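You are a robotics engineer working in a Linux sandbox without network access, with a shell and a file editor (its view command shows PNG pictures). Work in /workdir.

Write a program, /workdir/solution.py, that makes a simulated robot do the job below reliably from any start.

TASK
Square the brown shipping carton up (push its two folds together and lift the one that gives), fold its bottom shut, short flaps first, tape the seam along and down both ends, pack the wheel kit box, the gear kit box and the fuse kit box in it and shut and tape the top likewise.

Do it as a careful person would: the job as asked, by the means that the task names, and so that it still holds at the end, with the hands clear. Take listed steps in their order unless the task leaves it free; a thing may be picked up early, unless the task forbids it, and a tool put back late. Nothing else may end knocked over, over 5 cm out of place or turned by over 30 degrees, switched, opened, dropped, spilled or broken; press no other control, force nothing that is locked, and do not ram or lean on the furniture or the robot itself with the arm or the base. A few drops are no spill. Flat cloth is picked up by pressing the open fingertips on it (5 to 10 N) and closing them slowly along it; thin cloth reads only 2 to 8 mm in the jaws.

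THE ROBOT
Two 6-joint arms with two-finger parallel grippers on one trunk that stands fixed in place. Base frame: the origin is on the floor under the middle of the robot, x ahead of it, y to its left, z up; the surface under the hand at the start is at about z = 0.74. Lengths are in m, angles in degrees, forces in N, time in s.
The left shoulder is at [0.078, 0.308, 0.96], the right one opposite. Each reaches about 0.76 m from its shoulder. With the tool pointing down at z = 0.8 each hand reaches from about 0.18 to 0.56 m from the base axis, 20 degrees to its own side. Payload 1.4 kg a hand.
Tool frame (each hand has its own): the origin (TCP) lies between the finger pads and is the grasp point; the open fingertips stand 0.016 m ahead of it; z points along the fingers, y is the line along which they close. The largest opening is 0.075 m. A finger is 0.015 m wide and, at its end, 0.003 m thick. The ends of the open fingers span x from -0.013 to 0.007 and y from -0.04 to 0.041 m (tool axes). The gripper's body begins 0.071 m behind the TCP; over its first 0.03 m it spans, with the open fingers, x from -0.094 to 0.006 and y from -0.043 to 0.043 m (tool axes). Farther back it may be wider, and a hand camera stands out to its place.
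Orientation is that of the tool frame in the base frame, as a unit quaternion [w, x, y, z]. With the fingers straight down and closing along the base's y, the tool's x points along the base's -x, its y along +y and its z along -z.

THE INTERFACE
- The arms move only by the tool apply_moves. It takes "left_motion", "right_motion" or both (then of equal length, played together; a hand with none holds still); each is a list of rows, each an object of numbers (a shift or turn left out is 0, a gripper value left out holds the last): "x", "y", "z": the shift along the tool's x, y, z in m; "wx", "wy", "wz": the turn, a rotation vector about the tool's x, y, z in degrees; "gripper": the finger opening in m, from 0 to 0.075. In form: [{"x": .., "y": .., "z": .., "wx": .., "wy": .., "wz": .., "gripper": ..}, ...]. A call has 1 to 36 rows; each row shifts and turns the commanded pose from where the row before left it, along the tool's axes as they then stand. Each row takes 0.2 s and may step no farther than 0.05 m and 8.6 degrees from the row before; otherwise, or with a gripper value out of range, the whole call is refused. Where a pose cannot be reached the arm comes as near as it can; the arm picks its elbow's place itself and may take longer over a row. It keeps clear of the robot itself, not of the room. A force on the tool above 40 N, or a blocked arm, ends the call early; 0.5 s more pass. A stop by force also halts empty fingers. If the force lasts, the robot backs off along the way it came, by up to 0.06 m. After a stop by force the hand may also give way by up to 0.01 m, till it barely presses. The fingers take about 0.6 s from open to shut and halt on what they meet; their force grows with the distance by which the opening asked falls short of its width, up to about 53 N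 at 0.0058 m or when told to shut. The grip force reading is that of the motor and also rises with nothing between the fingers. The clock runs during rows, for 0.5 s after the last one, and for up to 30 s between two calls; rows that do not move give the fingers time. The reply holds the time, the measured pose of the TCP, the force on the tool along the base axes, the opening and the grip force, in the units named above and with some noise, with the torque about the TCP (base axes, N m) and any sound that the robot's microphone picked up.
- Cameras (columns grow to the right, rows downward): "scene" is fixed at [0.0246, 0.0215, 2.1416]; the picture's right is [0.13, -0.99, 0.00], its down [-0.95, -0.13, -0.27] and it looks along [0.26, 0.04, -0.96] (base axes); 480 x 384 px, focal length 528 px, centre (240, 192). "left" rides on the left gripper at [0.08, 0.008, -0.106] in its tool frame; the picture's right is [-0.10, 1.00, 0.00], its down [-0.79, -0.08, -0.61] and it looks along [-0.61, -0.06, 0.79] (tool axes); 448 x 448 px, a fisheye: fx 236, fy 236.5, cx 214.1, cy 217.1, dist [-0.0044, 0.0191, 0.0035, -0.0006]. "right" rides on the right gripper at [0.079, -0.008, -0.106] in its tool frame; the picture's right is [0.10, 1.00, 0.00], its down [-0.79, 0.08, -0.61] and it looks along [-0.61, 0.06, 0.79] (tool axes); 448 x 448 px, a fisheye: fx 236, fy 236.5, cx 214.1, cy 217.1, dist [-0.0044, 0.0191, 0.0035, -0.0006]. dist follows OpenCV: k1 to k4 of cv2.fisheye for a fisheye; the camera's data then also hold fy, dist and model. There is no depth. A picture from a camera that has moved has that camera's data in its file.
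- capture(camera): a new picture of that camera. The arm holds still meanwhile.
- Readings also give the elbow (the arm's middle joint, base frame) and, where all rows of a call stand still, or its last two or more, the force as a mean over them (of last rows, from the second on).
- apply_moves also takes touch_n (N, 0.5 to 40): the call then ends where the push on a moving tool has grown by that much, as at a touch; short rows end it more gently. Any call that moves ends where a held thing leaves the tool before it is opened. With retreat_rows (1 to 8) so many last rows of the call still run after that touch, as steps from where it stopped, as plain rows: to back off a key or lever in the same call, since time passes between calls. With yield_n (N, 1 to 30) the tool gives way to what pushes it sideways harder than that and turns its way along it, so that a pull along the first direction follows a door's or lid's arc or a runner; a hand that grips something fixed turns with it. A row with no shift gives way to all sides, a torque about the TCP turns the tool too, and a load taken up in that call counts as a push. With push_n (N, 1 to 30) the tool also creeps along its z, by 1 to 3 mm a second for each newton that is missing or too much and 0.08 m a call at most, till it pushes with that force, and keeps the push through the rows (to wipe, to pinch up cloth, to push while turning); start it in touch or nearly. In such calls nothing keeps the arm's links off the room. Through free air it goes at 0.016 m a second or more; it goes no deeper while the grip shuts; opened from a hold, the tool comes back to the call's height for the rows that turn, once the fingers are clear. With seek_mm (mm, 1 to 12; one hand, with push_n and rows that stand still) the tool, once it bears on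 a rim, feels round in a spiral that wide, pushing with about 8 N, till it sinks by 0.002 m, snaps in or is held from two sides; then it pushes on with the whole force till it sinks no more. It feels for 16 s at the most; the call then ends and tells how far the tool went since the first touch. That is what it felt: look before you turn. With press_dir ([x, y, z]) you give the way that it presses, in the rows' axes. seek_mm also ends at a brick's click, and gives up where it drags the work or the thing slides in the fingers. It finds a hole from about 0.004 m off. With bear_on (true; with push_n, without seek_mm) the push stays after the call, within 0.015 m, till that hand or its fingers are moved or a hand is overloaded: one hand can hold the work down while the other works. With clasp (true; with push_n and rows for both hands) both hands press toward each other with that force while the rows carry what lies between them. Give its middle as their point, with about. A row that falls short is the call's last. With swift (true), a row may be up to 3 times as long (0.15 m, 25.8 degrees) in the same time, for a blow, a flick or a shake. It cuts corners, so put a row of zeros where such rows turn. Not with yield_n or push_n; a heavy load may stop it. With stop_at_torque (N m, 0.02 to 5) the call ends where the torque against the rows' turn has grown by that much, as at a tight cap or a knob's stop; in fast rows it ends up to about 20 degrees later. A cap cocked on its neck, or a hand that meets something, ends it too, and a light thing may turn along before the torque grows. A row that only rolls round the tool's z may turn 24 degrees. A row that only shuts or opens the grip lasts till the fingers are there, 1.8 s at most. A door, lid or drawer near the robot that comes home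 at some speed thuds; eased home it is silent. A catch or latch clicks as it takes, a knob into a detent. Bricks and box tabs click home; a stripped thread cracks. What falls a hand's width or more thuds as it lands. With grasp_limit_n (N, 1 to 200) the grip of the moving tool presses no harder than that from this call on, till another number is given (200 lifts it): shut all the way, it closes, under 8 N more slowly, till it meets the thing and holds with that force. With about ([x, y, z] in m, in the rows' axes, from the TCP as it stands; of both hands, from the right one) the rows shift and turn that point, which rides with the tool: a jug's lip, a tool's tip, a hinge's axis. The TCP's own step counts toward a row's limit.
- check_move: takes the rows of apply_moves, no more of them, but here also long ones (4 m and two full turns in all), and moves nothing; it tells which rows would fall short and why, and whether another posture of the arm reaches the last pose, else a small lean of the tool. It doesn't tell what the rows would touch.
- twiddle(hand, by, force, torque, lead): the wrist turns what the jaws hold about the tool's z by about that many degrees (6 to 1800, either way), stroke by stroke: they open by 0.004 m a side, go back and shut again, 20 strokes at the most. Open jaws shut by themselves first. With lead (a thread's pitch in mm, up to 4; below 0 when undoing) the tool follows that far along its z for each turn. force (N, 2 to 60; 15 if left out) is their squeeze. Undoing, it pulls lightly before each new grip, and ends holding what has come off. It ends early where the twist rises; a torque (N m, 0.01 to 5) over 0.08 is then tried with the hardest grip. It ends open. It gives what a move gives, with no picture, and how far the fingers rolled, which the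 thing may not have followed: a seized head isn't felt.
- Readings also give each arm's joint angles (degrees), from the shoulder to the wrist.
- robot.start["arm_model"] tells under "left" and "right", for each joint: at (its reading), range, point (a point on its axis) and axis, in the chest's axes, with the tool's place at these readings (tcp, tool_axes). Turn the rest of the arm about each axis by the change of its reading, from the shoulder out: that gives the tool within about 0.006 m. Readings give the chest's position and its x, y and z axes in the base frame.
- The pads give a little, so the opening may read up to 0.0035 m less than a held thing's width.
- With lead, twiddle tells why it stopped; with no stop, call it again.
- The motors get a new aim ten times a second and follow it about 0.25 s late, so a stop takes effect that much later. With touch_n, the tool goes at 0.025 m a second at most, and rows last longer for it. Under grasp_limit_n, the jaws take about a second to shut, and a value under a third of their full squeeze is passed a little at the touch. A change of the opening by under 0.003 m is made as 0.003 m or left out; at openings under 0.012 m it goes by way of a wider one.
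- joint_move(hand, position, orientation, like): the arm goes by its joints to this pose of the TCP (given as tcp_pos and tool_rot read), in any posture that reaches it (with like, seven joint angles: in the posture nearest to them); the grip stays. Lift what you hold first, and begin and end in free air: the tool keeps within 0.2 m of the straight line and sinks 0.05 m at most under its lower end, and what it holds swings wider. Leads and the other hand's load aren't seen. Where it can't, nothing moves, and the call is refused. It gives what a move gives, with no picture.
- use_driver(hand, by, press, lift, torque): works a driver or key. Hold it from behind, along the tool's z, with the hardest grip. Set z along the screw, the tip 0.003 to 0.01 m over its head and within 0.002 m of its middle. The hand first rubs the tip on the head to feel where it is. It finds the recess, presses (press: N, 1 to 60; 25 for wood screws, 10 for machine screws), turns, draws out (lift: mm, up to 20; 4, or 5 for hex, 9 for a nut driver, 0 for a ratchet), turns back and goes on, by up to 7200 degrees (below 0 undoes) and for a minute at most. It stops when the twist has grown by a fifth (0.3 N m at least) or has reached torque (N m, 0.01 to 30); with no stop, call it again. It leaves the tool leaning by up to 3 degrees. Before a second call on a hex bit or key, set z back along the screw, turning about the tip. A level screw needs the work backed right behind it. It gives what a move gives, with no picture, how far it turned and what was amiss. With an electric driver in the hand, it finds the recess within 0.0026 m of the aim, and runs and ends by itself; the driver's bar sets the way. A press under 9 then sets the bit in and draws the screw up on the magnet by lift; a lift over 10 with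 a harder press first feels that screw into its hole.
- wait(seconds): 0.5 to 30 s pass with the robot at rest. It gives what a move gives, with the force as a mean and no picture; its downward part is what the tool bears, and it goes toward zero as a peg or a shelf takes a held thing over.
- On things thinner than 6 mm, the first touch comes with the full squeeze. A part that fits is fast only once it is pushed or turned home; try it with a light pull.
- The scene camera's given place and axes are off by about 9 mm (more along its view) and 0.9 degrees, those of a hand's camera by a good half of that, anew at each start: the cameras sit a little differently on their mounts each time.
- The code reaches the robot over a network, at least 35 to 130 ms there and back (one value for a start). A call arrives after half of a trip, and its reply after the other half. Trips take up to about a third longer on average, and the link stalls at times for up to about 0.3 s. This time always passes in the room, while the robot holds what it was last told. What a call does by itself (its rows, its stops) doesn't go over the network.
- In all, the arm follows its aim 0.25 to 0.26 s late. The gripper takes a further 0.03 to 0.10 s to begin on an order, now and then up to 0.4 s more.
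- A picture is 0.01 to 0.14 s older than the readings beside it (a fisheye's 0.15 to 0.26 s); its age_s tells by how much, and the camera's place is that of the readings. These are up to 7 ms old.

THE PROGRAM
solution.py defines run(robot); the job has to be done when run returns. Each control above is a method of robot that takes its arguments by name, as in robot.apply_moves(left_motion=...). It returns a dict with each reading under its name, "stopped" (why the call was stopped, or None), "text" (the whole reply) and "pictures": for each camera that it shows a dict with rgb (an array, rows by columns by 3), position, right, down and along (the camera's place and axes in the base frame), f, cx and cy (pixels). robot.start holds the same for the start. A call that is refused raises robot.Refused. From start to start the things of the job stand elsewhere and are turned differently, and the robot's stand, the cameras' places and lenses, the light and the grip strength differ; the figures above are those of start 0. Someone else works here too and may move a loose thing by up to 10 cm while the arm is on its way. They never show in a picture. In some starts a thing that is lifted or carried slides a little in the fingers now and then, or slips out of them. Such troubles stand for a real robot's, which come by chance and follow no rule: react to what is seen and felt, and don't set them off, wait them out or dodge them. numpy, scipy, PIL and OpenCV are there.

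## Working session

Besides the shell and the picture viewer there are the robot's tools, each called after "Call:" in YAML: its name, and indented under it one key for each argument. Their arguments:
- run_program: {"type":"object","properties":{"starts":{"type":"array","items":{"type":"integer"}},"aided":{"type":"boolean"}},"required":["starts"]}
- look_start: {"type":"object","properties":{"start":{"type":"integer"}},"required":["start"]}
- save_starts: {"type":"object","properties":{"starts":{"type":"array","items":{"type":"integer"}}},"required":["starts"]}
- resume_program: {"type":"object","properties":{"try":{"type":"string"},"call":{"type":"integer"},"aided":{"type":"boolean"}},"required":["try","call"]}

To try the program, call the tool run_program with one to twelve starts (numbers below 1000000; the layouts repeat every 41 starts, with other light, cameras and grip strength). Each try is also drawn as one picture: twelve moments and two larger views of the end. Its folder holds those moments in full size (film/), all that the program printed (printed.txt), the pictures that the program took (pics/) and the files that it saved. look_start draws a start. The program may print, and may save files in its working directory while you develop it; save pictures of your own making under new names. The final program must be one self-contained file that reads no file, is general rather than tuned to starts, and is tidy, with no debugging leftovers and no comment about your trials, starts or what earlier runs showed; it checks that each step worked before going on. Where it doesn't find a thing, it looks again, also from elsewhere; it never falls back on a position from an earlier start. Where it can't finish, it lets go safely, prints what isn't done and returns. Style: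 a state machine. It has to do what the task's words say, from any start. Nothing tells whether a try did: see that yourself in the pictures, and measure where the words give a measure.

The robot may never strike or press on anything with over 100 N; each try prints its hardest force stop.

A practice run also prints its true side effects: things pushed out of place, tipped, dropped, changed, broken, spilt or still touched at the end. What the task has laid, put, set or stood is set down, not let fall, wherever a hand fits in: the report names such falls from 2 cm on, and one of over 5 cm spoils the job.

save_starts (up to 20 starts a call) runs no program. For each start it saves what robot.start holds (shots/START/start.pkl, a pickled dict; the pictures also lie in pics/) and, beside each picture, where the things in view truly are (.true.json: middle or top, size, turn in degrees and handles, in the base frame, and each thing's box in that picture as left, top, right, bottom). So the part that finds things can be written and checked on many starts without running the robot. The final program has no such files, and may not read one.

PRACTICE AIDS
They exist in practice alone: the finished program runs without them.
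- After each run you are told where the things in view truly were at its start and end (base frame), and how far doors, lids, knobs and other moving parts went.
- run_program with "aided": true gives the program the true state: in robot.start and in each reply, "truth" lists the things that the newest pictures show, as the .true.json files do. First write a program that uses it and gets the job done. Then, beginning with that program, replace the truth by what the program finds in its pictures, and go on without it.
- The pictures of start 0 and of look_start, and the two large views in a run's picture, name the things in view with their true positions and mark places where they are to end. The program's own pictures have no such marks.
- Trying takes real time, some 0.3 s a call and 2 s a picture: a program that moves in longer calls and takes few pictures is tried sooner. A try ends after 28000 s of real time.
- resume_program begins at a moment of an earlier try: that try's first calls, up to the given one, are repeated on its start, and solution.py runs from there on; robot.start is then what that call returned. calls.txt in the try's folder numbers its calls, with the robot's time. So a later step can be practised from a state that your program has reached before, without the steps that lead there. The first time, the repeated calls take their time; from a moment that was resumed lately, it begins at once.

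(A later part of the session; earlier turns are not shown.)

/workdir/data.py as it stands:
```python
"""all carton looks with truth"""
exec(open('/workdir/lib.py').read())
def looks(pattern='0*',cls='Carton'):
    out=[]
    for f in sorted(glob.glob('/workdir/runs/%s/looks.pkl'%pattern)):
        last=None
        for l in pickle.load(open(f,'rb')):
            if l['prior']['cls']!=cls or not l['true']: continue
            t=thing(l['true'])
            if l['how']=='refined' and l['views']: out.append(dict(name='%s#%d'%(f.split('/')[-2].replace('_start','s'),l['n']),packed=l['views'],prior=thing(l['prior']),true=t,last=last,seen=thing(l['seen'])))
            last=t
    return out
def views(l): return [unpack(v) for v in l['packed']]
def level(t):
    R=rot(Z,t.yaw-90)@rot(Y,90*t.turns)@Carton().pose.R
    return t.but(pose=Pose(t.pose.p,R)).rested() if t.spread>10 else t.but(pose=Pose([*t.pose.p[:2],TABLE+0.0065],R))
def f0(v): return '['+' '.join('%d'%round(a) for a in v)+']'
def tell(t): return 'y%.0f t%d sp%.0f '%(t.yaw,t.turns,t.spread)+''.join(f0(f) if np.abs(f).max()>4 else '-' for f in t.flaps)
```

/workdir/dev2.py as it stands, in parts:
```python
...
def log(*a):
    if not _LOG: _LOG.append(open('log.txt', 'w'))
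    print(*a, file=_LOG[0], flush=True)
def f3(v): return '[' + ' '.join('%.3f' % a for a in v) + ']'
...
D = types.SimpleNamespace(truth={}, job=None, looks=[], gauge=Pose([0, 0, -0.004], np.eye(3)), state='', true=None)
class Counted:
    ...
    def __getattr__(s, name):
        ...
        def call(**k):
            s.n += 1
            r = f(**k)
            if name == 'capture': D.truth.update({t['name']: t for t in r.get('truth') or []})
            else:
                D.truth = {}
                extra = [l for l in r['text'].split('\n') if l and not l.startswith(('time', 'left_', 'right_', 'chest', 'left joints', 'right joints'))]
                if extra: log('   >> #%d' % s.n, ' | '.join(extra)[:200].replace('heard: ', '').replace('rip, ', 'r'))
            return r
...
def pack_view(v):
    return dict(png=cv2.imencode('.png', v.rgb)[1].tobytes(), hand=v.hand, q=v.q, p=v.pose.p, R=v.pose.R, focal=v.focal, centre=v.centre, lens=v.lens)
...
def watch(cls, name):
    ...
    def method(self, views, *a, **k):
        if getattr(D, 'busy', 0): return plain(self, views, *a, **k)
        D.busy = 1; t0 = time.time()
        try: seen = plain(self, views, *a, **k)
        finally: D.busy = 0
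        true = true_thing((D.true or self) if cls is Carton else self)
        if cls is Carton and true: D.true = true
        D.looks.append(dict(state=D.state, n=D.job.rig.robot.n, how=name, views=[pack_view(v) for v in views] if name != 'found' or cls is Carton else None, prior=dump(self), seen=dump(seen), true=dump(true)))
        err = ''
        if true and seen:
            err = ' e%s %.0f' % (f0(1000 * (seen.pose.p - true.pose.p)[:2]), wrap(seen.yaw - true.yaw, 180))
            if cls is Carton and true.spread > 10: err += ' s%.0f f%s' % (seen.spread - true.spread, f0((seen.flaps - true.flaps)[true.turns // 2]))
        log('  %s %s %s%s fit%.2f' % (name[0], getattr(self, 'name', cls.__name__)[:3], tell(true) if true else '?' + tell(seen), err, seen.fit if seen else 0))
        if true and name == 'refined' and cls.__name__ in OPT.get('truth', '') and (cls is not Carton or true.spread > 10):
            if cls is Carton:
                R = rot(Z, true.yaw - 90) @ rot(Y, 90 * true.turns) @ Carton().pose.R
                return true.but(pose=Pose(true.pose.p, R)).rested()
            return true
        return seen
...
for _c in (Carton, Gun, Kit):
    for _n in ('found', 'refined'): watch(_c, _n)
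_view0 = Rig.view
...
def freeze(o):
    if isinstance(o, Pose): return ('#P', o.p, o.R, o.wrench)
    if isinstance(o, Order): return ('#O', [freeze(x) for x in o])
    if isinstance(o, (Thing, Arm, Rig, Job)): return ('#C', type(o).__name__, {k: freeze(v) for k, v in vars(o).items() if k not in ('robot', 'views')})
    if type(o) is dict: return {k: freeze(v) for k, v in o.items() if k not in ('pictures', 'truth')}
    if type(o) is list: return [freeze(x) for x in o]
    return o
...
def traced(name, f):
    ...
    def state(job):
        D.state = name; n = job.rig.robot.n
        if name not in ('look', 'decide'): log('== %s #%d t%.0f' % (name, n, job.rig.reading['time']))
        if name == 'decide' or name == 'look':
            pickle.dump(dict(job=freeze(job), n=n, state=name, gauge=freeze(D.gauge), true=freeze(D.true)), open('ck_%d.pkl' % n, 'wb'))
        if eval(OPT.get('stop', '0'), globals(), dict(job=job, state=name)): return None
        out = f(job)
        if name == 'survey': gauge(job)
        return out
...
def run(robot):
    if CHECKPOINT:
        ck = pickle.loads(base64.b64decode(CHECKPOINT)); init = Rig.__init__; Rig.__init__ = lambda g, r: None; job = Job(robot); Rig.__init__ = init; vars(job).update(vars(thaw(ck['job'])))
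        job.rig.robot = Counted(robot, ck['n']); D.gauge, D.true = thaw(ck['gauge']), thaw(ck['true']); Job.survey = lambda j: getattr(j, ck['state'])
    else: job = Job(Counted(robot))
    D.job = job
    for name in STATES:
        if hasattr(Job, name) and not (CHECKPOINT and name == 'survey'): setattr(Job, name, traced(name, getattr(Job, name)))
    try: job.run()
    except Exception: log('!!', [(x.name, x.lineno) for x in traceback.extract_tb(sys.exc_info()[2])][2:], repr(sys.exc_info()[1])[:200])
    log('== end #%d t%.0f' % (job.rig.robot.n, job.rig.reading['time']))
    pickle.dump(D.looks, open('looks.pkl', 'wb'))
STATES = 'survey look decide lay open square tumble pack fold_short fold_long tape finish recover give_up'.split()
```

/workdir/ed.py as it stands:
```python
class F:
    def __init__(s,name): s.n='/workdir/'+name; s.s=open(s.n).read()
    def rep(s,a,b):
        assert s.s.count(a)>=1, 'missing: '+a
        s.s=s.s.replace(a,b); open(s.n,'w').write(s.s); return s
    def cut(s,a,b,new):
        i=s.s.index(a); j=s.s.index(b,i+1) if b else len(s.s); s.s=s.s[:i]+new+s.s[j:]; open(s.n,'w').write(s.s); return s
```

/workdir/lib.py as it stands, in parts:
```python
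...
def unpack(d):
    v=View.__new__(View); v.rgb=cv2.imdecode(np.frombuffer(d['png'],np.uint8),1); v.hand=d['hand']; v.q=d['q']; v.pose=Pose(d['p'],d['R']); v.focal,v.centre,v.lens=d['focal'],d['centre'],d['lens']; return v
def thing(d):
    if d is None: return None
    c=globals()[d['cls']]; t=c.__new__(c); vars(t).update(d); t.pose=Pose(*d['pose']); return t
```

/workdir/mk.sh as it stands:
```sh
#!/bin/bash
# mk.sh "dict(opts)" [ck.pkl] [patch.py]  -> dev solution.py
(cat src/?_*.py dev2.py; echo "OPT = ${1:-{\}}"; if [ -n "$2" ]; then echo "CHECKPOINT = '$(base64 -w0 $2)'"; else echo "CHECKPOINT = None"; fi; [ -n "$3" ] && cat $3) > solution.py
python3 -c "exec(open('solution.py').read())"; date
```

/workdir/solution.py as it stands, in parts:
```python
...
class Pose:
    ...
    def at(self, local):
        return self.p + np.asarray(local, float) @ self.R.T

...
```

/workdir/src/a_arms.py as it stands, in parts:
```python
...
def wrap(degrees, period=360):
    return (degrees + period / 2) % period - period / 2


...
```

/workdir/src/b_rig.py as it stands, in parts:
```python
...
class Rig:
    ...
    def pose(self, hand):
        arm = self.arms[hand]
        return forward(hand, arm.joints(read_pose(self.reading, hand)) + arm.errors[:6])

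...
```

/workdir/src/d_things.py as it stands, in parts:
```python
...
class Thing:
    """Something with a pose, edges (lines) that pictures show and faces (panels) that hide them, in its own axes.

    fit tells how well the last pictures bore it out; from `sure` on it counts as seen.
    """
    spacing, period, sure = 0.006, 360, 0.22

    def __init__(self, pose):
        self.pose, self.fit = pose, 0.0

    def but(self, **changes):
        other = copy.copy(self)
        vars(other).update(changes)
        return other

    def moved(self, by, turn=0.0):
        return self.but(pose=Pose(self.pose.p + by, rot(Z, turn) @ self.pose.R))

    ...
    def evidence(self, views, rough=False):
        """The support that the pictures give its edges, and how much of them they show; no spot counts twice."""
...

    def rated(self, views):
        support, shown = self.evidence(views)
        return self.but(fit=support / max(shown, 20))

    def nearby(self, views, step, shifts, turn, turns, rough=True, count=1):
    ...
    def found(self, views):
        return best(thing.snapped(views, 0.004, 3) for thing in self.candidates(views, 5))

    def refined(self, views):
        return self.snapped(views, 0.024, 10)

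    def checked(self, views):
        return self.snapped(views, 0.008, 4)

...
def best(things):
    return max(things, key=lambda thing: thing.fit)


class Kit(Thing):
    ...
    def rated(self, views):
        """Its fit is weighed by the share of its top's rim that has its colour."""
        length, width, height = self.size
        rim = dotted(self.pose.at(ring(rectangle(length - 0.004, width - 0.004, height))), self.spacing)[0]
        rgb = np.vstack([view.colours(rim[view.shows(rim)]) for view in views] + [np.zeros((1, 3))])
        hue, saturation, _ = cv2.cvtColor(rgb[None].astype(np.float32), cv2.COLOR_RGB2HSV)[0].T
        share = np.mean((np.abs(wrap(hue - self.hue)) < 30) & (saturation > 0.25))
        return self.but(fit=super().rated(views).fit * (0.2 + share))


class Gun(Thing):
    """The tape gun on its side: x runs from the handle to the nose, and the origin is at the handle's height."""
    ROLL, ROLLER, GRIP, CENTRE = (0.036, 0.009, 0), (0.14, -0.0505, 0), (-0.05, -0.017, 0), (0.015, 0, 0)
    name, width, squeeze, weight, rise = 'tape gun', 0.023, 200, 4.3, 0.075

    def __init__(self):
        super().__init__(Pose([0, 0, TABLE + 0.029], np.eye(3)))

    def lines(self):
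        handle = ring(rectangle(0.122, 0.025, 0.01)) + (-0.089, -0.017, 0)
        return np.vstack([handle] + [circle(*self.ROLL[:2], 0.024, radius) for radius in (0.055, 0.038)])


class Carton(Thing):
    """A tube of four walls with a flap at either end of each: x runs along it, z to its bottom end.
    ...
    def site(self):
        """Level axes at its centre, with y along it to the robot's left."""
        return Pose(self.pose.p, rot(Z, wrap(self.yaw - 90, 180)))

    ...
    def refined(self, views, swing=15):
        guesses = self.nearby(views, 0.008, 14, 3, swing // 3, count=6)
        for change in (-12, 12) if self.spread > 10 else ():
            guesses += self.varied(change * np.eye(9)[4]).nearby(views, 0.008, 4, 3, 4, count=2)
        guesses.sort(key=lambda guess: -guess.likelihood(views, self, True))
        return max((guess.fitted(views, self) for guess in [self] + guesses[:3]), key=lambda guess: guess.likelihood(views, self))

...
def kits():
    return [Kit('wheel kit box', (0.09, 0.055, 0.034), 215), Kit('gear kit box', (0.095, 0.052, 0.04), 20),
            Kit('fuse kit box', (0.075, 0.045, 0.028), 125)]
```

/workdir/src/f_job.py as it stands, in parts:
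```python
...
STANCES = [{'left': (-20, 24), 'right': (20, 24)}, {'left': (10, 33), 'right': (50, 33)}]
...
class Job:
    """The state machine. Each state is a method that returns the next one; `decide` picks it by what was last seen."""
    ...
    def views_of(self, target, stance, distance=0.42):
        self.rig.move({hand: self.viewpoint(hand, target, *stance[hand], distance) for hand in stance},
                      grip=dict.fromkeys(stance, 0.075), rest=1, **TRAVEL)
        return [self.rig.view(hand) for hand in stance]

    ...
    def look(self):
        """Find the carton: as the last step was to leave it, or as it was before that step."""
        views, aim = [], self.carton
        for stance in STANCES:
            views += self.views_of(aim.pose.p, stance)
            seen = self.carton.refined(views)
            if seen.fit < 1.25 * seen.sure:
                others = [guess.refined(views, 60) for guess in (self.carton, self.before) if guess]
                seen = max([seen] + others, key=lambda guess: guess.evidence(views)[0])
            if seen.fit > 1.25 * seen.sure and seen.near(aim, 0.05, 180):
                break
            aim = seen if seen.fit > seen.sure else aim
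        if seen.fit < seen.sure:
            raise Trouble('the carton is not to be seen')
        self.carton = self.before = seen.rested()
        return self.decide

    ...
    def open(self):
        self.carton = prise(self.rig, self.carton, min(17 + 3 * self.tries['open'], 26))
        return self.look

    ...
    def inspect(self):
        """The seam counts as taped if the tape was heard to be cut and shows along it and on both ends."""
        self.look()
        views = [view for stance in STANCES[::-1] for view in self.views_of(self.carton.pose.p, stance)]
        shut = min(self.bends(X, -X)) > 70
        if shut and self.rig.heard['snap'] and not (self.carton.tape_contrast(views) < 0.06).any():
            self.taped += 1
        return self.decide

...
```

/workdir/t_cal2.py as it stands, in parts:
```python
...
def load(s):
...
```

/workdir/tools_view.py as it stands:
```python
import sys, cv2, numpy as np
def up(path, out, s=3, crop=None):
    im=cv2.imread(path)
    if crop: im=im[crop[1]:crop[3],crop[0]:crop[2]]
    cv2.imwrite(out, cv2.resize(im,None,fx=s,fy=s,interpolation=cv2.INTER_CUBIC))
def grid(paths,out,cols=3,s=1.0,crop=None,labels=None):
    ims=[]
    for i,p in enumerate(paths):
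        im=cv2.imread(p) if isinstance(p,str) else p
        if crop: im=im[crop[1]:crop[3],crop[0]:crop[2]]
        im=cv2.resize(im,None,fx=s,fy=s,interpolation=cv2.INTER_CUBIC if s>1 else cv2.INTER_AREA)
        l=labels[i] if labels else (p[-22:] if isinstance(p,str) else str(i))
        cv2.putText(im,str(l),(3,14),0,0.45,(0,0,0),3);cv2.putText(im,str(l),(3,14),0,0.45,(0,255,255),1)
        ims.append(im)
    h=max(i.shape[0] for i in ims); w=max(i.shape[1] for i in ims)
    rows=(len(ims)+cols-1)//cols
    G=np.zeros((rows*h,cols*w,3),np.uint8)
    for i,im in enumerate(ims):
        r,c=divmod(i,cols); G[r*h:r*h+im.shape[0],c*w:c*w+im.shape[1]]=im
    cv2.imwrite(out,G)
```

```bash
cd /workdir; export OMP_NUM_THREADS=1; python3 - <<'E'
from ed import F
f=F('src/f_job.py')
f.rep("""        views = [view for stance in STANCES[::-1] for view in self.views_of(self.carton.pose.p, stance)]
""","""        views = (self.views_of(self.carton.site.at((0, 0.06, 0.05)), {'left': (0, 33)}, 0.36)
                 + self.views_of(self.carton.site.at((0, -0.112, 0.03)), {'right': (75, 20)}, 0.3))
""")
d=F('dev2.py')
d.rep("for _n in ('found', 'refined'): watch(_c, _n)","""for _n in ('found', 'refined', 'checked'): watch(_c, _n)
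_tc = Carton.tape_contrast
def _tape_contrast(c, views):
    out = _tc(c, views); log('  tape', f3(out), dict(D.job.rig.heard)); return out
Carton.tape_contrast = _tape_contrast
_print = print
def print(*a, **k):
    if not k: log('!!', *a)
    _print(*a, **k)""")
d.rep("""        if name == 'decide' or name == 'look':
            pickle""","""        if name != 'survey' and n != getattr(D, 'saved', 0):
            D.saved = n
            pickle""")
d.rep("finish recover give_up","inspect put_back recover give_up")
d.rep("    if type(o) is list: return [freeze(x) for x in o]","    if type(o) in (list, tuple): return [freeze(x) for x in o]")
d.rep("Job.survey = lambda j: getattr(j, ck['state'])","Job.survey = functools.wraps(Job.survey)(lambda j: getattr(j, ck['state'])); job.tries['survey'] = 0; job.tries[ck['state']] -= 1")
d.rep("views=[pack_view(v) for v in views] if name != 'found' or cls is Carton else None","views=[pack_view(v) for v in views] if name != 'found' or cls is Carton or D.state != 'survey' else None")
E
python3 dry2.py 2,19 | head; ./mk.sh "dict()"; cat > /tmp/t.py <<'E'
exec(open('/workdir/data.py').read())
for cls in ('Kit','Gun'):
  for l in looks('05[4-6]*',cls):
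    V=views(l); p=l['prior']; t=l['true']; s=p.refined(V); t0=time.time(); f=p.found(V); dt=time.time()-t0
    wrong=p.moved([0.06,0.05,0]).refined(V); w2=p.moved([0.03,-0.02,0]).checked(V)
    print(cls,l['name'],f0(1000*(s.pose.p-t.pose.p)),'%.2f'%s.fit,'found',f0(1000*(f.pose.p-t.pose.p)),'%.2f %.1fs'%(f.fit,dt),'wrong %.2f %.2f'%(wrong.fit,w2.fit))
E
python3 /tmp/t.py
```

```text
secs 875.4000000000075 894.4000000000079
crease:198               carton flaps l[ 0 -1] n=2  s2:3p4/t1 s19:3p8/t3
crease:204               carton flaps l[ 0 -1] n=1  s2:4p4/t1
tape:328                 room r    n=2  s2:2mast/t1 s19:2mast/t1
stow:363                 room r    n=1  s2:7kits/t3
stow:366                 carton r  n=2  s19:-6/t3 s2:-6/t3
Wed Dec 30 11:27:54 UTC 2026
Kit 054s32#256 [0 -3 0] 0.65 found [0 -3 0] 0.65 0.2s wrong 0.12 0.04
Kit 054s32#271 [1 -3 0] 0.54 found [1 -3 0] 0.54 0.2s wrong 0.02 0.01
Kit 054s32#287 [0 -3 0] 0.67 found [0 -3 0] 0.67 0.2s wrong 0.08 0.17
Kit 054s32#302 [2 -2 0] 0.63 found [2 -2 0] 0.63 0.2s wrong 0.06 0.03
Kit 054s32#318 [3 -1 0] 0.46 found [3 -1 0] 0.46 0.2s wrong 0.00 0.01
Gun 055s32#419 [2 1 0] 0.58 found [70 18 0] 0.63 1.0s wrong -0.01 0.19
Gun 056s6#140 [5 0 0] 0.64 found [5 0 0] 0.64 0.8s wrong 0.02 0.15
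Gun 056s6#149 [3 2 0] 0.60 found [69 27 0] 0.65 1.1s wrong 0.04 0.17
Gun 056s7#138 [0 2 0] 0.55 found [0 2 0] 0.55 1.0s wrong -0.02 0.14
Gun 056s7#147 [-1 3 0] 0.51 found [-1 3 0] 0.51 1.1s wrong 0.05 0.11
```

```bash
cd /workdir; export OMP_NUM_THREADS=1; python3 - <<'E'
from ed import F
f=F('src/d_things.py')
f.rep("""        return self.but(fit=support / max(shown, 20))
""","""        support *= self.likeness(views)
        return self.but(support=support, fit=support / max(shown, 20))

    def likeness(self, views):
        return 1.0
""")
f.rep("self.pose, self.fit = pose, 0.0","self.pose, self.support, self.fit = pose, 0.0, 0.0")
f.rep("    fit tells how well the last pictures bore it out; from `sure` on it counts as seen.","    support tells how well the last pictures bore it out in all, and fit for each spot; it is seen from a fit of `sure` on.")
f.rep("key=lambda thing: thing.fit)","key=lambda thing: thing.support)")
f.rep('''    def rated(self, views):
        """Its fit is weighed by the share of its top's rim that has its colour."""''','''    def likeness(self, views):
        """Grows with the share of its top's rim that has its colour."""''')
f.rep("""        share = np.mean((np.abs(wrap(hue - self.hue)) < 30) & (saturation > 0.25))
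        return self.but(fit=super().rated(views).fit * (0.2 + share))""","""        return 0.2 + np.mean((np.abs(wrap(hue - self.hue)) < 30) & (saturation > 0.25))""")
f.rep("name, width, squeeze, weight, rise = 'tape gun', 0.023, 200, 4.3, 0.075","name, sure, width, squeeze, weight, rise = 'tape gun', 0.28, 0.023, 200, 4.3, 0.075")
F('src/f_job.py').rep("""                others = [guess.refined(views, 60) for guess in (self.carton, self.before) if guess]
                seen = max([seen] + others, key=lambda guess: guess.evidence(views)[0])
""","""                seen = best([seen] + [guess.refined(views, 60) for guess in (self.carton, self.before) if guess])
""")
E
python3 /tmp/t.py | grep Gun; cat > /tmp/t2.py <<'E'
exec(open('/workdir/data.py').read())
for f in sorted(glob.glob('runs/0[45][56]_*/looks.pkl')):
    L=[l for l in pickle.load(open(f,'rb')) if l['how']=='found']
    if not L: continue
    V=[unpack(v) for v in L[0]['views']]; out=[]
    for l,p in zip(L,[Carton(),Gun(),*kits()]):
        s=p.found(V); t=thing(l['true'] or l['seen']); out.append('%s%.0f %.2f'%(f0(1000*(s.pose.p-t.pose.p)[:2]),wrap(s.yaw-t.yaw,p.period),s.fit))
    print(f[5:16],*out,sep=' | ')
E
python3 /tmp/t2.py; ./mk.sh "dict()"
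```

```text
Gun 055s32#419 [2 1 0] 0.58 found [2 1 0] 0.58 1.0s wrong -0.01 0.19
Gun 056s6#140 [5 0 0] 0.64 found [5 0 0] 0.64 0.8s wrong 0.02 0.15
Gun 056s6#149 [3 2 0] 0.60 found [3 2 0] 0.60 1.0s wrong 0.04 0.17
Gun 056s7#138 [0 2 0] 0.55 found [0 2 0] 0.55 0.8s wrong -0.02 0.14
Gun 056s7#147 [-1 3 0] 0.51 found [-1 3 0] 0.51 1.0s wrong 0.05 0.11
045_start2/ | [-5 -11]-1 0.36 | [-11 -10]-0 0.46 | [6 -14]-2 0.34 | [4 -17]-2 0.32 | [6 -12]-1 0.27
045_start28 | [2 2]-0 0.35 | [4 2]2 0.55 | [1 2]0 0.30 | [1 2]-1 0.44 | [1 3]-1 0.20
045_start32 | [-8 -2]-1 0.33 | [-9 -1]0 0.53 | [-3 -4]-1 0.44 | [-4 -6]-1 0.46 | [-4 -3]-0 0.31
045_start6/ | [5 7]2 0.36 | [18 11]4 0.47 | [-9 8]2 0.41 | [-10 11]2 0.59 | [-10 5]2 0.31
056_start2/ | [-5 -12]-2 0.37 | [-12 -13]0 0.47 | [7 -15]-2 0.33 | [6 -18]-2 0.34 | [8 -12]-1 0.26
056_start6/ | [5 6]2 0.35 | [18 9]3 0.46 | [-10 8]2 0.44 | [-10 11]2 0.59 | [-11 4]2 0.31
056_start7/ | [17 12]2 0.33 | [26 16]3 0.38 | [6 11]1 0.26 | [3 12]1 0.38 | [7 9]3 0.20
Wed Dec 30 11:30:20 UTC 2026
```

Call:
run_program:
  starts: [2,19,10]
  aided: true

```text
start 2: the program ran to its end; ended at 660 s after 153 calls; force stops 0; side effects: order carton front bottom is still touched; picture: runs/059_start2/film.png
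truly, at the start (base frame, m): brown shipping carton middle [0.503, -0.281, 0.742], turned -78.0 degrees; wheel kit box middle [0.525, 0.085, 0.765], turned -90.0 degrees; brown shipping carton inside top [0.459, -0.291, 0.818], turned -78.0 degrees; gear kit box middle [0.617, 0.085, 0.768], turned -90.0 degrees; fuse kit box middle [0.437, 0.085, 0.762], turned -90.0 degrees; oak board middle [0.45, 0.34, 0.865], turned -90.0 degrees; brown shipping carton left bottom flap middle [0.412, -0.265, 0.748], turned to 0.0 degrees (shut 90.0, open 0.0); brown shipping carton front bottom flap middle [0.416, -0.3, 0.742], turned to 0.0 degrees (shut 90.0, open 0.0); brown shipping carton left wall middle [0.495, -0.247, 0.748], turned to 2.0 degrees (shut 90.0, open 0.0); battery lead middle [0.544, 0.523, 0.854], turned -90.0 degrees; brown shipping carton back bottom flap middle [0.448, -0.447, 0.751], turned to 0.0 degrees (shut 90.0, open 0.0); battery lead middle [0.58, 0.523, 0.854], turned -90.0 degrees; brown shipping carton left top flap middle [0.578, -0.229, 0.748], turned to 0.0 degrees (shut 90.0, open 0.0); sanding block middle [0.61, 0.3, 0.865], turned -90.0 degrees; brown shipping carton front top flap middle [0.589, -0.262, 0.742], turned to 0.0 degrees (shut 90.0, open 0.0); brown shipping carton back wall middle [0.535, -0.428, 0.751], turned to 178.0 degrees (shut 90.0, open 0.0)
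truly, at the end (base frame, m): brown shipping carton middle [0.193, -0.152, 0.804], turned -90.0 degrees; wheel kit box middle [0.525, 0.085, 0.765], turned -90.0 degrees; brown shipping carton inside top [0.236, -0.152, 0.882], turned -90.0 degrees; gear kit box middle [0.617, 0.085, 0.768], turned -90.0 degrees; fuse kit box middle [0.437, 0.085, 0.762], turned -90.0 degrees; brown shipping carton back bottom flap middle [0.279, -0.168, 0.959], turned to 0.0 degrees (shut 90.0, open 0.0); brown shipping carton right bottom flap middle [0.215, -0.272, 0.916], turned to 0.2 degrees (shut 90.0, open 0.0); brown shipping carton back wall middle [0.324, -0.168, 0.882], turned to 96.0 degrees (shut 90.0, open 0.0); brown shipping carton left bottom flap middle [0.215, -0.048, 0.916], turned to 0.2 degrees (shut 90.0, open 0.0); brown shipping carton right wall middle [0.259, -0.272, 0.843], turned to 84.0 degrees (shut 90.0, open 0.0); brown shipping carton left wall middle [0.259, -0.048, 0.843], turned to 84.0 degrees (shut 90.0, open 0.0); brown shipping carton front bottom flap middle [0.148, -0.152, 0.88], turned to 0.5 degrees (shut 90.0, open 0.0); brown shipping carton back top flap middle [0.369, -0.168, 0.806], turned to 1.2 degrees (shut 90.0, open 0.0); brown shipping carton right top flap middle [0.302, -0.272, 0.77], turned to 0.5 degrees (shut 90.0, open 0.0); brown shipping carton left top flap middle [0.302, -0.048, 0.77], turned to -0.0 degrees (shut 90.0, open 0.0); brown shipping carton front top flap middle [0.239, -0.152, 0.728], turned to 0.1 degrees (shut 90.0, open 0.0)
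truly, parts that move: brown shipping carton left bottom flap turns from 90 (shut) to 0 (open) degrees: 0 at the start, 0 to 0.4 on the way, 0.2 at the end; brown shipping carton front bottom flap turns from 90 (shut) to 0 (open) degrees: 0 at the start, 0 to 0.5 on the way, 0.5 at the end; brown shipping carton left wall turns from 90 (shut) to 0 (open) degrees: 2 at the start, 2 to 135 on the way, 84 at the end; brown shipping carton back bottom flap turns from 90 (shut) to 0 (open) degrees: 0 at the start, 0 to 0 on the way, 0 at the end; brown shipping carton left top flap turns from 90 (shut) to 0 (open) degrees: 0 at the start, 0 to 0 on the way, -0 at the end; brown shipping carton front top flap turns from 90 (shut) to 0 (open) degrees: 0 at the start, 0 to 0.1 on the way, 0.1 at the end; brown shipping carton back wall turns from 90 (shut) to 0 (open) degrees: 178 at the start, 45 to 178 on the way, 96 at the end; brown shipping carton back top flap turns from 90 (shut) to 0 (open) degrees: 0 at the start, 0 to 1.4 on the way, 1.2 at the end
look: the carton is not to be seen
look: the carton is not to be seen
look: the carton is not to be seen
look: the carton is not to be seen
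look: the carton is not to be seen
look: the carton is not to be seen
look: the carton is not to be seen
look: the carton is not to be seen
look: the carton is not to be seen
look: the carton is not to be seen
look: the carton is not to be seen
look: the carton is not to be seen
look: the carton is not to be seen
Not done: shutting and taping its bottom, packing the wheel kit box, packing the gear kit box, packing the fuse kit box, shutting and taping its top

start 19: the program ran to its end; ended at 552 s after 209 calls; force stops 0; side effects: none; picture: runs/059_start19/film.png
truly, at the start (base frame, m): brown shipping carton middle [0.541, -0.23, 0.742], turned -100.0 degrees; wheel kit box middle [0.575, 0.135, 0.765], turned -90.0 degrees; brown shipping carton inside top [0.497, -0.222, 0.818], turned -100.0 degrees; gear kit box middle [0.667, 0.135, 0.768], turned -90.0 degrees; fuse kit box middle [0.487, 0.135, 0.762], turned -90.0 degrees; oak board middle [0.5, 0.39, 0.865], turned -90.0 degrees; brown shipping carton front bottom flap middle [0.454, -0.214, 0.742], turned to 0.0 degrees (shut 90.0, open 0.0); brown shipping carton left bottom flap middle [0.464, -0.18, 0.748], turned to 0.0 degrees (shut 90.0, open 0.0); brown shipping carton back bottom flap middle [0.427, -0.362, 0.751], turned to 0.0 degrees (shut 90.0, open 0.0); brown shipping carton right bottom flap middle [0.425, -0.397, 0.744], turned to -0.0 degrees (shut 90.0, open 0.0); brown shipping carton left wall middle [0.547, -0.195, 0.748], turned to 2.0 degrees (shut 90.0, open 0.0); brown shipping carton back wall middle [0.514, -0.377, 0.751], turned to 178.0 degrees (shut 90.0, open 0.0); battery lead middle [0.594, 0.573, 0.854], turned -90.0 degrees; battery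 lead middle [0.63, 0.573, 0.854], turned -90.0 degrees; sanding block middle [0.66, 0.35, 0.865], turned -90.0 degrees; brown shipping carton left top flap middle [0.631, -0.211, 0.748], turned to 0.0 degrees (shut 90.0, open 0.0)
truly, at the end (base frame, m): brown shipping carton middle [0.337, -0.191, 0.861], turned -72.0 degrees; wheel kit box middle [0.575, 0.135, 0.765], turned -90.0 degrees; brown shipping carton inside top [0.408, -0.168, 0.909], turned -72.0 degrees; gear kit box middle [0.667, 0.135, 0.768], turned -90.0 degrees; fuse kit box middle [0.487, 0.135, 0.762], turned -90.0 degrees; brown shipping carton front bottom flap middle [0.332, -0.191, 0.949], turned to -0.5 degrees (shut 90.0, open 0.0); brown shipping carton left bottom flap middle [0.386, -0.093, 0.905], turned to 98.2 degrees (shut 90.0, open 0.0); brown shipping carton back bottom flap middle [0.478, -0.138, 0.957], turned to -1.3 degrees (shut 90.0, open 0.0); brown shipping carton right bottom flap middle [0.428, -0.236, 0.907], turned to 98.1 degrees (shut 90.0, open 0.0); brown shipping carton left wall middle [0.375, -0.058, 0.863], turned to 92.3 degrees (shut 90.0, open 0.0); brown shipping carton right wall middle [0.443, -0.271, 0.866], turned to 92.3 degrees (shut 90.0, open 0.0); brown shipping carton back wall middle [0.481, -0.138, 0.868], turned to 87.7 degrees (shut 90.0, open 0.0); brown shipping carton left top flap middle [0.379, -0.058, 0.778], turned to 0.4 degrees (shut 90.0, open 0.0); brown shipping carton front top flap middle [0.34, -0.191, 0.772], turned to -1.7 degrees (shut 90.0, open 0.0); brown shipping carton right top flap middle [0.447, -0.271, 0.781], turned to -0.7 degrees (shut 90.0, open 0.0); brown shipping carton back top flap middle [0.485,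 -0.138, 0.779], turned to 0.6 degrees (shut 90.0, open 0.0)
truly, parts that move: brown shipping carton front bottom flap turns from 90 (shut) to 0 (open) degrees: 0 at the start, -0.6 to 0 on the way, -0.5 at the end; brown shipping carton left bottom flap turns from 90 (shut) to 0 (open) degrees: 0 at the start, 0 to 162.5 on the way, 98.2 at the end; brown shipping carton back bottom flap turns from 90 (shut) to 0 (open) degrees: 0 at the start, -2.2 to 0 on the way, -1.3 at the end; brown shipping carton right bottom flap turns from 90 (shut) to 0 (open) degrees: -0 at the start, -0 to 162.8 on the way, 98.1 at the end; brown shipping carton left wall turns from 90 (shut) to 0 (open) degrees: 2 at the start, 2 to 135 on the way, 92.3 at the end; brown shipping carton back wall turns from 90 (shut) to 0 (open) degrees: 178 at the start, 45 to 178 on the way, 87.7 at the end; brown shipping carton left top flap turns from 90 (shut) to 0 (open) degrees: 0 at the start, 0 to 1.7 on the way, 0.4 at the end; brown shipping carton back top flap turns from 90 (shut) to 0 (open) degrees: 0 at the start, -0.3 to 0.8 on the way, 0.6 at the end
Not done: shutting and taping its bottom, packing the wheel kit box, packing the gear kit box, packing the fuse kit box, shutting and taping its top

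start 10: the program ran to its end; ended at 641 s after 285 calls; force stops 4, the hardest at 43 N; side effects: none; picture: runs/059_start10/film.png
truly, at the start (base frame, m): brown shipping carton middle [0.517, -0.09, 0.742], turned -79.0 degrees; wheel kit box middle [0.475, 0.285, 0.765], turned -90.0 degrees; brown shipping carton inside top [0.473, -0.099, 0.818], turned -79.0 degrees; gear kit box middle [0.567, 0.285, 0.768], turned -90.0 degrees; fuse kit box middle [0.387, 0.285, 0.762], turned -90.0 degrees; oak board middle [0.4, 0.54, 0.865], turned -90.0 degrees; brown shipping carton left bottom flap middle [0.427, -0.072, 0.748], turned to 0.0 degrees (shut 90.0, open 0.0); brown shipping carton front bottom flap middle [0.429, -0.107, 0.742], turned to 0.0 degrees (shut 90.0, open 0.0); sanding block middle [0.56, 0.5, 0.865], turned -90.0 degrees; brown shipping carton left wall middle [0.51, -0.056, 0.748], turned to 2.0 degrees (shut 90.0, open 0.0); brown shipping carton back bottom flap middle [0.457, -0.254, 0.751], turned to 0.0 degrees (shut 90.0, open 0.0); battery lead middle [0.494, 0.723, 0.854], turned -90.0 degrees; order board middle [0.475, 0.285, 0.744], turned -90.0 degrees; battery lead middle [0.53, 0.723, 0.854], turned -90.0 degrees; brown shipping carton back wall middle [0.544, -0.238, 0.751], turned to 178.0 degrees (shut 90.0, open 0.0); brown shipping carton left top flap middle [0.593, -0.04, 0.748], turned to 0.0 degrees (shut 90.0, open 0.0)
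truly, at the end (base frame, m): brown shipping carton middle [0.401, -0.205, 0.866], turned -44.0 degrees; wheel kit box middle [0.475, 0.285, 0.765], turned -90.0 degrees; brown shipping carton inside top [0.455, -0.15, 0.911], turned -44.0 degrees; gear kit box middle [0.567, 0.285, 0.768], turned -90.0 degrees; fuse kit box middle [0.387, 0.285, 0.762], turned -90.0 degrees; brown shipping carton left bottom flap middle [0.403, -0.102, 0.908], turned to 97.6 degrees (shut 90.0, open 0.0); brown shipping carton front bottom flap middle [0.428, -0.178, 0.917], turned to 90.5 degrees (shut 90.0, open 0.0); brown shipping carton left wall middle [0.378, -0.074, 0.866], turned to 87.4 degrees (shut 90.0, open 0.0); brown shipping carton back bottom flap middle [0.487, -0.127, 0.917], turned to 90.5 degrees (shut 90.0, open 0.0); brown shipping carton right bottom flap middle [0.511, -0.203, 0.908], turned to 98.0 degrees (shut 90.0, open 0.0); brown shipping carton back wall middle [0.513, -0.1, 0.866], turned to 92.6 degrees (shut 90.0, open 0.0); brown shipping carton right wall middle [0.537, -0.23, 0.866], turned to 87.4 degrees (shut 90.0, open 0.0); brown shipping carton left top flap middle [0.378, -0.074, 0.782], turned to 0.0 degrees (shut 90.0, open 0.0); brown shipping carton front top flap middle [0.401, -0.205, 0.778], turned to -1.0 degrees (shut 90.0, open 0.0); brown shipping carton back top flap middle [0.513, -0.1, 0.778], turned to 1.2 degrees (shut 90.0, open 0.0)
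truly, parts that move: brown shipping carton left bottom flap turns from 90 (shut) to 0 (open) degrees: 0 at the start, 0 to 162.6 on the way, 97.6 at the end; brown shipping carton front bottom flap turns from 90 (shut) to 0 (open) degrees: 0 at the start, 0 to 90.5 on the way, 90.5 at the end; brown shipping carton left wall turns from 90 (shut) to 0 (open) degrees: 2 at the start, 2 to 135 on the way, 87.4 at the end; brown shipping carton back bottom flap turns from 90 (shut) to 0 (open) degrees: 0 at the start, 0 to 90.5 on the way, 90.5 at the end; brown shipping carton back wall turns from 90 (shut) to 0 (open) degrees: 178 at the start, 45 to 178 on the way, 92.6 at the end; brown shipping carton left top flap turns from 90 (shut) to 0 (open) degrees: 0 at the start, 0 to 0 on the way, 0 at the end; brown shipping carton back top flap turns from 90 (shut) to 0 (open) degrees: 0 at the start, -1.1 to 1.4 on the way, 1.2 at the end; brown shipping carton front top flap turns from 90 (shut) to 0 (open) degrees: 0 at the start, -4.1 to 4.2 on the way, -1 at the end
open: stopped in row 13 (left hand): the force on the tool passed its limit at 43 N (the readings are from after the stop); the commanded pose is now the measured one
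open: stopped in row 13 (left hand): the force on the tool passed its limit at 40 N (the readings are from after the stop); the commanded pose is now the measured one
open: stopped in row 13 (left hand): the force on the tool passed its limit at 40 N (the readings are from after the stop); the commanded pose is now the measured one
open: stopped in row 14 (left hand): the force on the tool passed its limit at 41 N (the readings are from after the stop); the commanded pose is now the measured one
tumble: the right hand cannot reach [ 0.55 -0.28  0.93]
tumble: the right hand cannot reach [ 0.55 -0.28  0.93]
tumble: the right hand cannot reach [ 0.39 -0.25  1.1 ]
tumble: the right hand cannot reach [ 0.55 -0.27  0.91]
tumble: the right hand cannot reach [ 0.55 -0.27  0.91]
tumble: the right hand cannot reach [ 0.39 -0.25  1.1 ]
tumble: the right hand cannot reach [ 0.55 -0.27  0.91]
tumble: the right hand cannot reach [ 0.55 -0.27  0.91]
Not done: packing the wheel kit box, packing the gear kit box, packing the fuse kit box, shutting and taping its top
```

```bash
cd /workdir; for s in 2 19; do echo "### $s"; grep -Ev '^  \. |^  f ' runs/059_start$s/log.txt | cut -c1-150 | head -$((s==2?16:38)); done
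```

```text
### 2
== survey #0 t0
  gauge [0.005 0.001 -0.004] -1.7
  r car [0.513 -0.369 0.743] y101 t0 sp2 -- e[-3 1] 0 fit0.33
== lay #27 t55
  r car [0.471 -0.358 0.743] y66 t0 sp2 -- e[-81 36] 6 fit0.06
  r car [0.471 -0.358 0.743] y66 t0 sp2 -- e[-2 2] 1 fit0.34
  r car [0.471 -0.358 0.743] y66 t0 sp2 -- e[-2 2] 1 fit0.34
  r car [0.471 -0.358 0.742] y66 t0 sp2 -- e[-79 34] 6 fit0.02
  r car [0.471 -0.358 0.742] y66 t0 sp2 -- e[-1 1] 1 fit0.21
  r car [0.471 -0.358 0.742] y66 t0 sp2 -- e[-1 1] 1 fit0.22
!! look: the carton is not to be seen
== recover #36 t74
  r car [0.471 -0.358 0.742] y66 t0 sp2 -- e[-80 29] 6 fit0.07
  r car [0.471 -0.358 0.742] y66 t0 sp2 -- e[-3 -1] -0 fit0.43
  r car [0.471 -0.358 0.742] y66 t0 sp2 -- e[-3 -1] -0 fit0.43
  r car [0.471 -0.358 0.742] y66 t0 sp2 -- e[-78 30] 5 fit0.07
### 19
== survey #0 t0
  gauge [-0.006 -0.004 -0.004] 1.6
  r car [0.529 -0.293 0.742] y81 t0 sp2 -- e[0 3] 0 fit0.37
== lay #27 t57
  r car [0.450 -0.248 0.743] y90 t0 sp2 -- e[-3 1] 0 fit0.39
== open #33 t70
  r car [0.454 -0.232 0.793] y90 t0 sp46 -- e[-1 5] 1 s-2 f[0 0 0 0] fit0.36
== square #42 t94
  r car [0.452 -0.168 0.815] y89 t0 sp91 -- e[1 1] 0 s-0 f[0 0 0 0] fit0.43
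== tumble #52 t124
  r car [0.422 -0.072 0.860] y94 t1+2 sp83 -- e[0 -2] -1 s1 f[-6 4 1 -1] fit0.32
== fold_short #61 t146
  r car [0.419 -0.071 0.860] y93 t1+2 sp87 [1 -2 52 0]- e[0 0] -0 s0 f[-1 0 3 -2] fit0.29
== fold_short #76 t170
  r car [0.417 -0.071 0.860] y93 t1+2 sp87 [52 -2 52 -1]- e[-1 1] -0 s-1 f[-11 -1 2 -1] fit0.35
== fold_short #90 t195
  r car [0.416 -0.070 0.860] y93 t1+2 sp88 [98 -1 98 -1]- e[2 0] 0 s0 f[2 1 1 -2] fit0.37
== fold_long #97 t221
  r car [0.405 -0.156 0.860] y110 t1+3 sp92 [98 -1 98 -1]- e[0 2] -0 s-1 f[0 0 1 -3] fit0.37
== fold_long #104 t242
  r car [0.406 -0.158 0.860] y110 t1+3 sp92 [98 -1 98 -1]- e[1 3] -0 s-0 f[1 1 2 -3] fit0.35
== fold_long #111 t261
  r car [0.405 -0.157 0.860] y110 t1+3 sp92 [98 -1 98 -1]- e[1 3] -0 s-0 f[1 1 1 -3] fit0.35
== fold_long #118 t281
  r car [0.406 -0.157 0.860] y110 t1+3 sp92 [98 -1 98 -1]- e[2 2] 0 s0 f[-1 1 0 -3] fit0.38
== fold_long #125 t302
  r car [0.405 -0.157 0.860] y110 t1+3 sp92 [98 -1 98 -1]- e[2 2] -0 s0 f[-2 0 -1 -4] fit0.38
== fold_long #132 t322
  r car [0.405 -0.157 0.860] y110 t1+3 sp92 [98 -1 98 0]- e[-2 -2] 0 s1 f[7 0 -3 -5] fit0.27
  r car [0.405 -0.157 0.860] y110 t1+3 sp92 [98 -1 98 0]- e[-1 6] -1 s-1 f[0 3 2 -3] fit0.36
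  r car [0.405 -0.157 0.860] y110 t1+3 sp92 [98 -1 98 0]- e[-1 6] -2 s-1 f[0 3 2 -3] fit0.36
== fold_long #139 t342
  r car [0.405 -0.157 0.860] y110 t1+3 sp92 [98 -1 98 0]- e[2 3] 0 s-0 f[-1 1 0 -4] fit0.38
== fold_long #146 t372
  r car [0.406 -0.157 0.860] y110 t1+3 sp92 [98 -1 98 0]- e[1 6] -0 s-1 f[0 2 2 -4] fit0.37
== fold_long #153 t391
  r car [0.406 -0.157 0.860] y109 t1+3 sp92 [98 -1 98 0]- e[1 6] -0 s-1 f[0 3 2 -4] fit0.35
== fold_long #160 t411
```

```bash
cd /workdir; grep -Ev '^  \. |^  f |^!!' runs/059_start10/log.txt | cut -c1-130 | head -64
```

```text
== survey #0 t0
  gauge [0.002 0.001 -0.004] -1.1
  r car [0.530 -0.173 0.742] y100 t0 sp2 -- e[-1 0] -0 fit0.32
== lay #27 t55
  r car [0.408 -0.117 0.743] y93 t0 sp2 -- e[-3 3] 0 fit0.44
== open #33 t69
   >> #35 stops so far: 1, the hardest at 43 N | stopped in row 13 (left hand): the force on the tool passed its limit at 43 N (th
== recover #35 t76
   >> #36 stops so far: 1, the hardest at 43 N
   >> #37 stops so far: 1, the hardest at 43 N
   >> #38 stops so far: 1, the hardest at 43 N
   >> #39 stops so far: 1, the hardest at 43 N
   >> #40 stops so far: 1, the hardest at 43 N
  r car [0.409 -0.125 0.743] y93 t0 sp2 -- e[-1 3] -0 fit0.44
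== lay #42 t86
   >> #43 stops so far: 1, the hardest at 43 N
   >> #44 stops so far: 1, the hardest at 43 N
   >> #45 stops so far: 1, the hardest at 43 N
   >> #46 stops so far: 1, the hardest at 43 N
  r car [0.399 -0.115 0.743] y91 t0 sp2 -- e[-3 3] 0 fit0.45
== open #48 t98
   >> #49 stops so far: 1, the hardest at 43 N
   >> #50 stops so far: 2, the hardest at 43 N | stopped in row 13 (left hand): the force on the tool passed its limit at 40 N (th
== recover #50 t105
   >> #51 stops so far: 2, the hardest at 43 N
   >> #52 stops so far: 2, the hardest at 43 N
   >> #53 stops so far: 2, the hardest at 43 N
   >> #54 stops so far: 2, the hardest at 43 N
   >> #55 stops so far: 2, the hardest at 43 N
  r car [0.398 -0.124 0.743] y92 t0 sp2 -- e[-2 5] -0 fit0.42
== open #57 t115
   >> #58 stops so far: 2, the hardest at 43 N
   >> #59 stops so far: 3, the hardest at 43 N | stopped in row 13 (left hand): the force on the tool passed its limit at 40 N (th
== recover #59 t123
   >> #60 stops so far: 3, the hardest at 43 N
   >> #61 stops so far: 3, the hardest at 43 N
   >> #62 stops so far: 3, the hardest at 43 N
   >> #63 stops so far: 3, the hardest at 43 N
   >> #64 stops so far: 3, the hardest at 43 N
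  r car [0.398 -0.131 0.743] y92 t0 sp2 -- e[-2 3] -0 fit0.44
== open #66 t133
   >> #67 stops so far: 3, the hardest at 43 N
   >> #68 stops so far: 4, the hardest at 43 N | stopped in row 14 (left hand): the force on the tool passed its limit at 41 N (th
== recover #68 t140
   >> #69 stops so far: 4, the hardest at 43 N
   >> #70 stops so far: 4, the hardest at 43 N
   >> #71 stops so far: 4, the hardest at 43 N
   >> #72 stops so far: 4, the hardest at 43 N
   >> #73 stops so far: 4, the hardest at 43 N
  r car [0.398 -0.139 0.743] y93 t0 sp2 -- e[-2 4] -0 fit0.44
== lay #75 t151
   >> #76 stops so far: 4, the hardest at 43 N
   >> #77 stops so far: 4, the hardest at 43 N
   >> #78 stops so far: 4, the hardest at 43 N
   >> #79 stops so far: 4, the hardest at 43 N
  r car [0.395 -0.117 0.743] y90 t0 sp2 -- e[-2 2] -0 fit0.46
== open #81 t162
   >> #82 stops so far: 4, the hardest at 43 N
   >> #83 stops so far: 4, the hardest at 43 N
   >> #84 stops so far: 4, the hardest at 43 N
   >> #85 stops so far: 4, the hardest at 43 N
   >> #86 stops so far: 4, the hardest at 43 N
   >> #87 stops so far: 4, the hardest at 43 N
   >> #88 stops so far: 4, the hardest at 43 N
```

```bash
cd /workdir; sed -i "s/if l and not l.startswith(('time',/if l and not l.startswith(('stops so far', 'time',/" dev2.py; grep -E 'slide|tumble' runs/059_start2/log.txt | cut -c1-150 | head -24;  grep -Ev '^  \. |^  f ' runs/059_start2/log.txt | cut -c1-150 | sed -n '17,32p'; python3 -c "
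from tools_view import grid
import glob
f=sorted(glob.glob('runs/059_start2/film/*.png')); print(f)
p=sorted(glob.glob('runs/059_start2/pics/03[2-6]*.png'))
grid(f[:3]+p[:4]+f[3:4],'v/a.png',4,s=0.8)"
```

```text
  . #28 slide:18 l p[0.492 -0.213 0.797] e[-4 0 1] er[0 0 0] F[1 -2 3] ff[0 0 0] g0
  . #28 slide:18 r p[0.525 -0.528 0.793] e[0 -5 -2] er[0 0 0] F[-9 4 -1] ff[0 0 0] g0
  . #29 slide:19 l p[0.412 -0.165 0.746] e[-1 -5 0] er[-1 -1 0] F[6 -5 3] ff[2 -1 5] g0
  . #29 slide:19 r p[0.388 -0.483 0.747] e[5 -13 2] er[-3 -1 0] F[6 -3 7] ff[3 -1 5] g0
  . #30 slide:20 l p[0.415 -0.162 0.804] e[3 -2 -1] er[-1 0 0] F[-2 1 -3] ff[0 0 0] g0
  . #30 slide:20 r p[0.386 -0.473 0.804] e[2 -3 -1] er[0 -1 0] F[-1 0 -2] ff[0 0 0] g0
  . #45 slide:18 l p[0.505 -0.198 0.798] e[1 5 2] er[0 0 1] F[-10 12 0] ff[0 0 0] g0
  . #45 slide:18 r p[0.436 -0.512 0.795] e[-2 1 -1] er[1 0 2] F[-7 4 0] ff[0 0 0] g0
  . #46 slide:19 l p[0.366 -0.169 0.753] e[1 -9 8] er[-2 -1 0] F[4 -4 6] ff[3 -1 5] g0
  . #46 slide:19 r p[0.453 -0.475 0.751] e[22 -5 5] er[-1 -5 0] F[5 -5 7] ff[0 -3 5] g0
  . #47 slide:20 l p[0.368 -0.160 0.806] e[3 0 1] er[-1 -1 0] F[-2 1 -4] ff[0 0 0] g0
  . #47 slide:20 r p[0.432 -0.474 0.804] e[2 -4 -2] er[0 0 0] F[-1 1 -3] ff[0 0 0] g0
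  . #51 slide:18 l p[0.423 -0.153 0.799] e[-4 2 3] er[0 0 -1] F[-8 8 -1] ff[0 0 0] g0
  . #51 slide:18 r p[0.412 -0.463 0.799] e[-4 3 3] er[0 1 1] F[-6 2 -1] ff[0 0 0] g0
  . #52 slide:19 l p[0.399 -0.158 0.749] e[6 2 3] er[0 -1 0] F[8 -4 8] ff[3 0 5] g0
  . #52 slide:19 r p[0.409 -0.474 0.751] e[6 -4 5] er[-1 -1 0] F[7 0 9] ff[3 1 5] g0
  . #53 slide:20 l p[0.397 -0.158 0.803] e[5 2 -2] er[0 -1 0] F[-1 2 -3] ff[0 0 0] g0
  . #53 slide:20 r p[0.408 -0.471 0.805] e[5 -1 -1] er[0 -1 0] F[-2 0 -3] ff[0 0 0] g0
== tumble #75 t178
  . #76 tumble:15 l p[0.383 -0.080 0.898] e[-4 4 -13] er[3 1 -1] F[5 -4 -1] ff[0 0 0] g0
  . #76 tumble:15 r p[0.377 -0.397 0.907] e[-4 -1 -4] er[0 2 0] F[0 -1 3] ff[0 0 0] g0
  . #77 tumble:16 l p[0.386 -0.102 0.807] e[0 3 -4] er[1 1 0] F[-2 5 3] ff[0 0 0] g0
  . #77 tumble:16 r p[0.375 -0.371 0.812] e[-7 6 1] er[1 1 0] F[-1 -1 2] ff[0 0 0] g0
  . #78 tumble:17 l p[0.387 -0.123 0.812] e[1 2 0] er[0 0 1] F[-1 11 -3] ff[0 5 0] g0
  r car [0.471 -0.358 0.742] y66 t0 sp2 -- e[0 0] 0 fit0.35
  r car [0.471 -0.358 0.742] y66 t0 sp2 -- e[0 0] 0 fit0.35
== lay #44 t93
  r car [0.425 -0.313 0.742] y85 t0 sp2 -- e[-3 3] 1 fit0.38
== lay #50 t113
  r car [0.409 -0.321 0.743] y89 t0 sp2 -- e[-2 1] -0 fit0.43
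== open #56 t125
  r car [0.415 -0.306 0.795] y89 t0 sp47 -- e[0 3] 1 s-1 f[0 0 0 0] fit0.43
== square #65 t149
  r car [0.413 -0.245 0.815] y88 t0 sp91 -- e[0 4] 1 s-1 f[0 0 0 0] fit0.39
== tumble #75 t178
  r car [0.260 -0.166 0.840] y88 t1+32 sp85 -- e[158 -9] 2 s6 f[0 -8 4 2] fit0.03
  r car [0.260 -0.166 0.840] y88 t1+32 sp85 -- e[158 -9] 2 s6 f[0 -8 4 2] fit0.03
  r car [0.260 -0.166 0.840] y88 t1+32 sp85 -- e[138 -54] 2 s5 f[0 0 0 0] fit0.03
  r car [0.260 -0.166 0.840] y88 t1+32 sp85 -- e[185 126] -1 s5 f[-5 -5 -2 -2] fit0.02
  r car [0.260 -0.166 0.840] y88 t1+32 sp85 -- e[185 126] -1 s5 f[-5 -5 -2 -2] fit0.02
['runs/059_start2/film/00_0s.png', 'runs/059_start2/film/01_22s.png', 'runs/059_start2/film/02_64s.png', 'runs/059_start2/film/03_93s.png', 'runs/059_start2/film/04_117s.png', 'runs/059_start2/film/05_142s.png', 'runs/059_start2/film/06_183s.png', 'runs/059_start2/film/07_240s.png', 'runs/059_start2/film/08_321s.png', 'runs/059_start2/film/09_436s.png', 'runs/059_start2/film/10_563s.png', 'runs/059_start2/film/11_660s.png']
```

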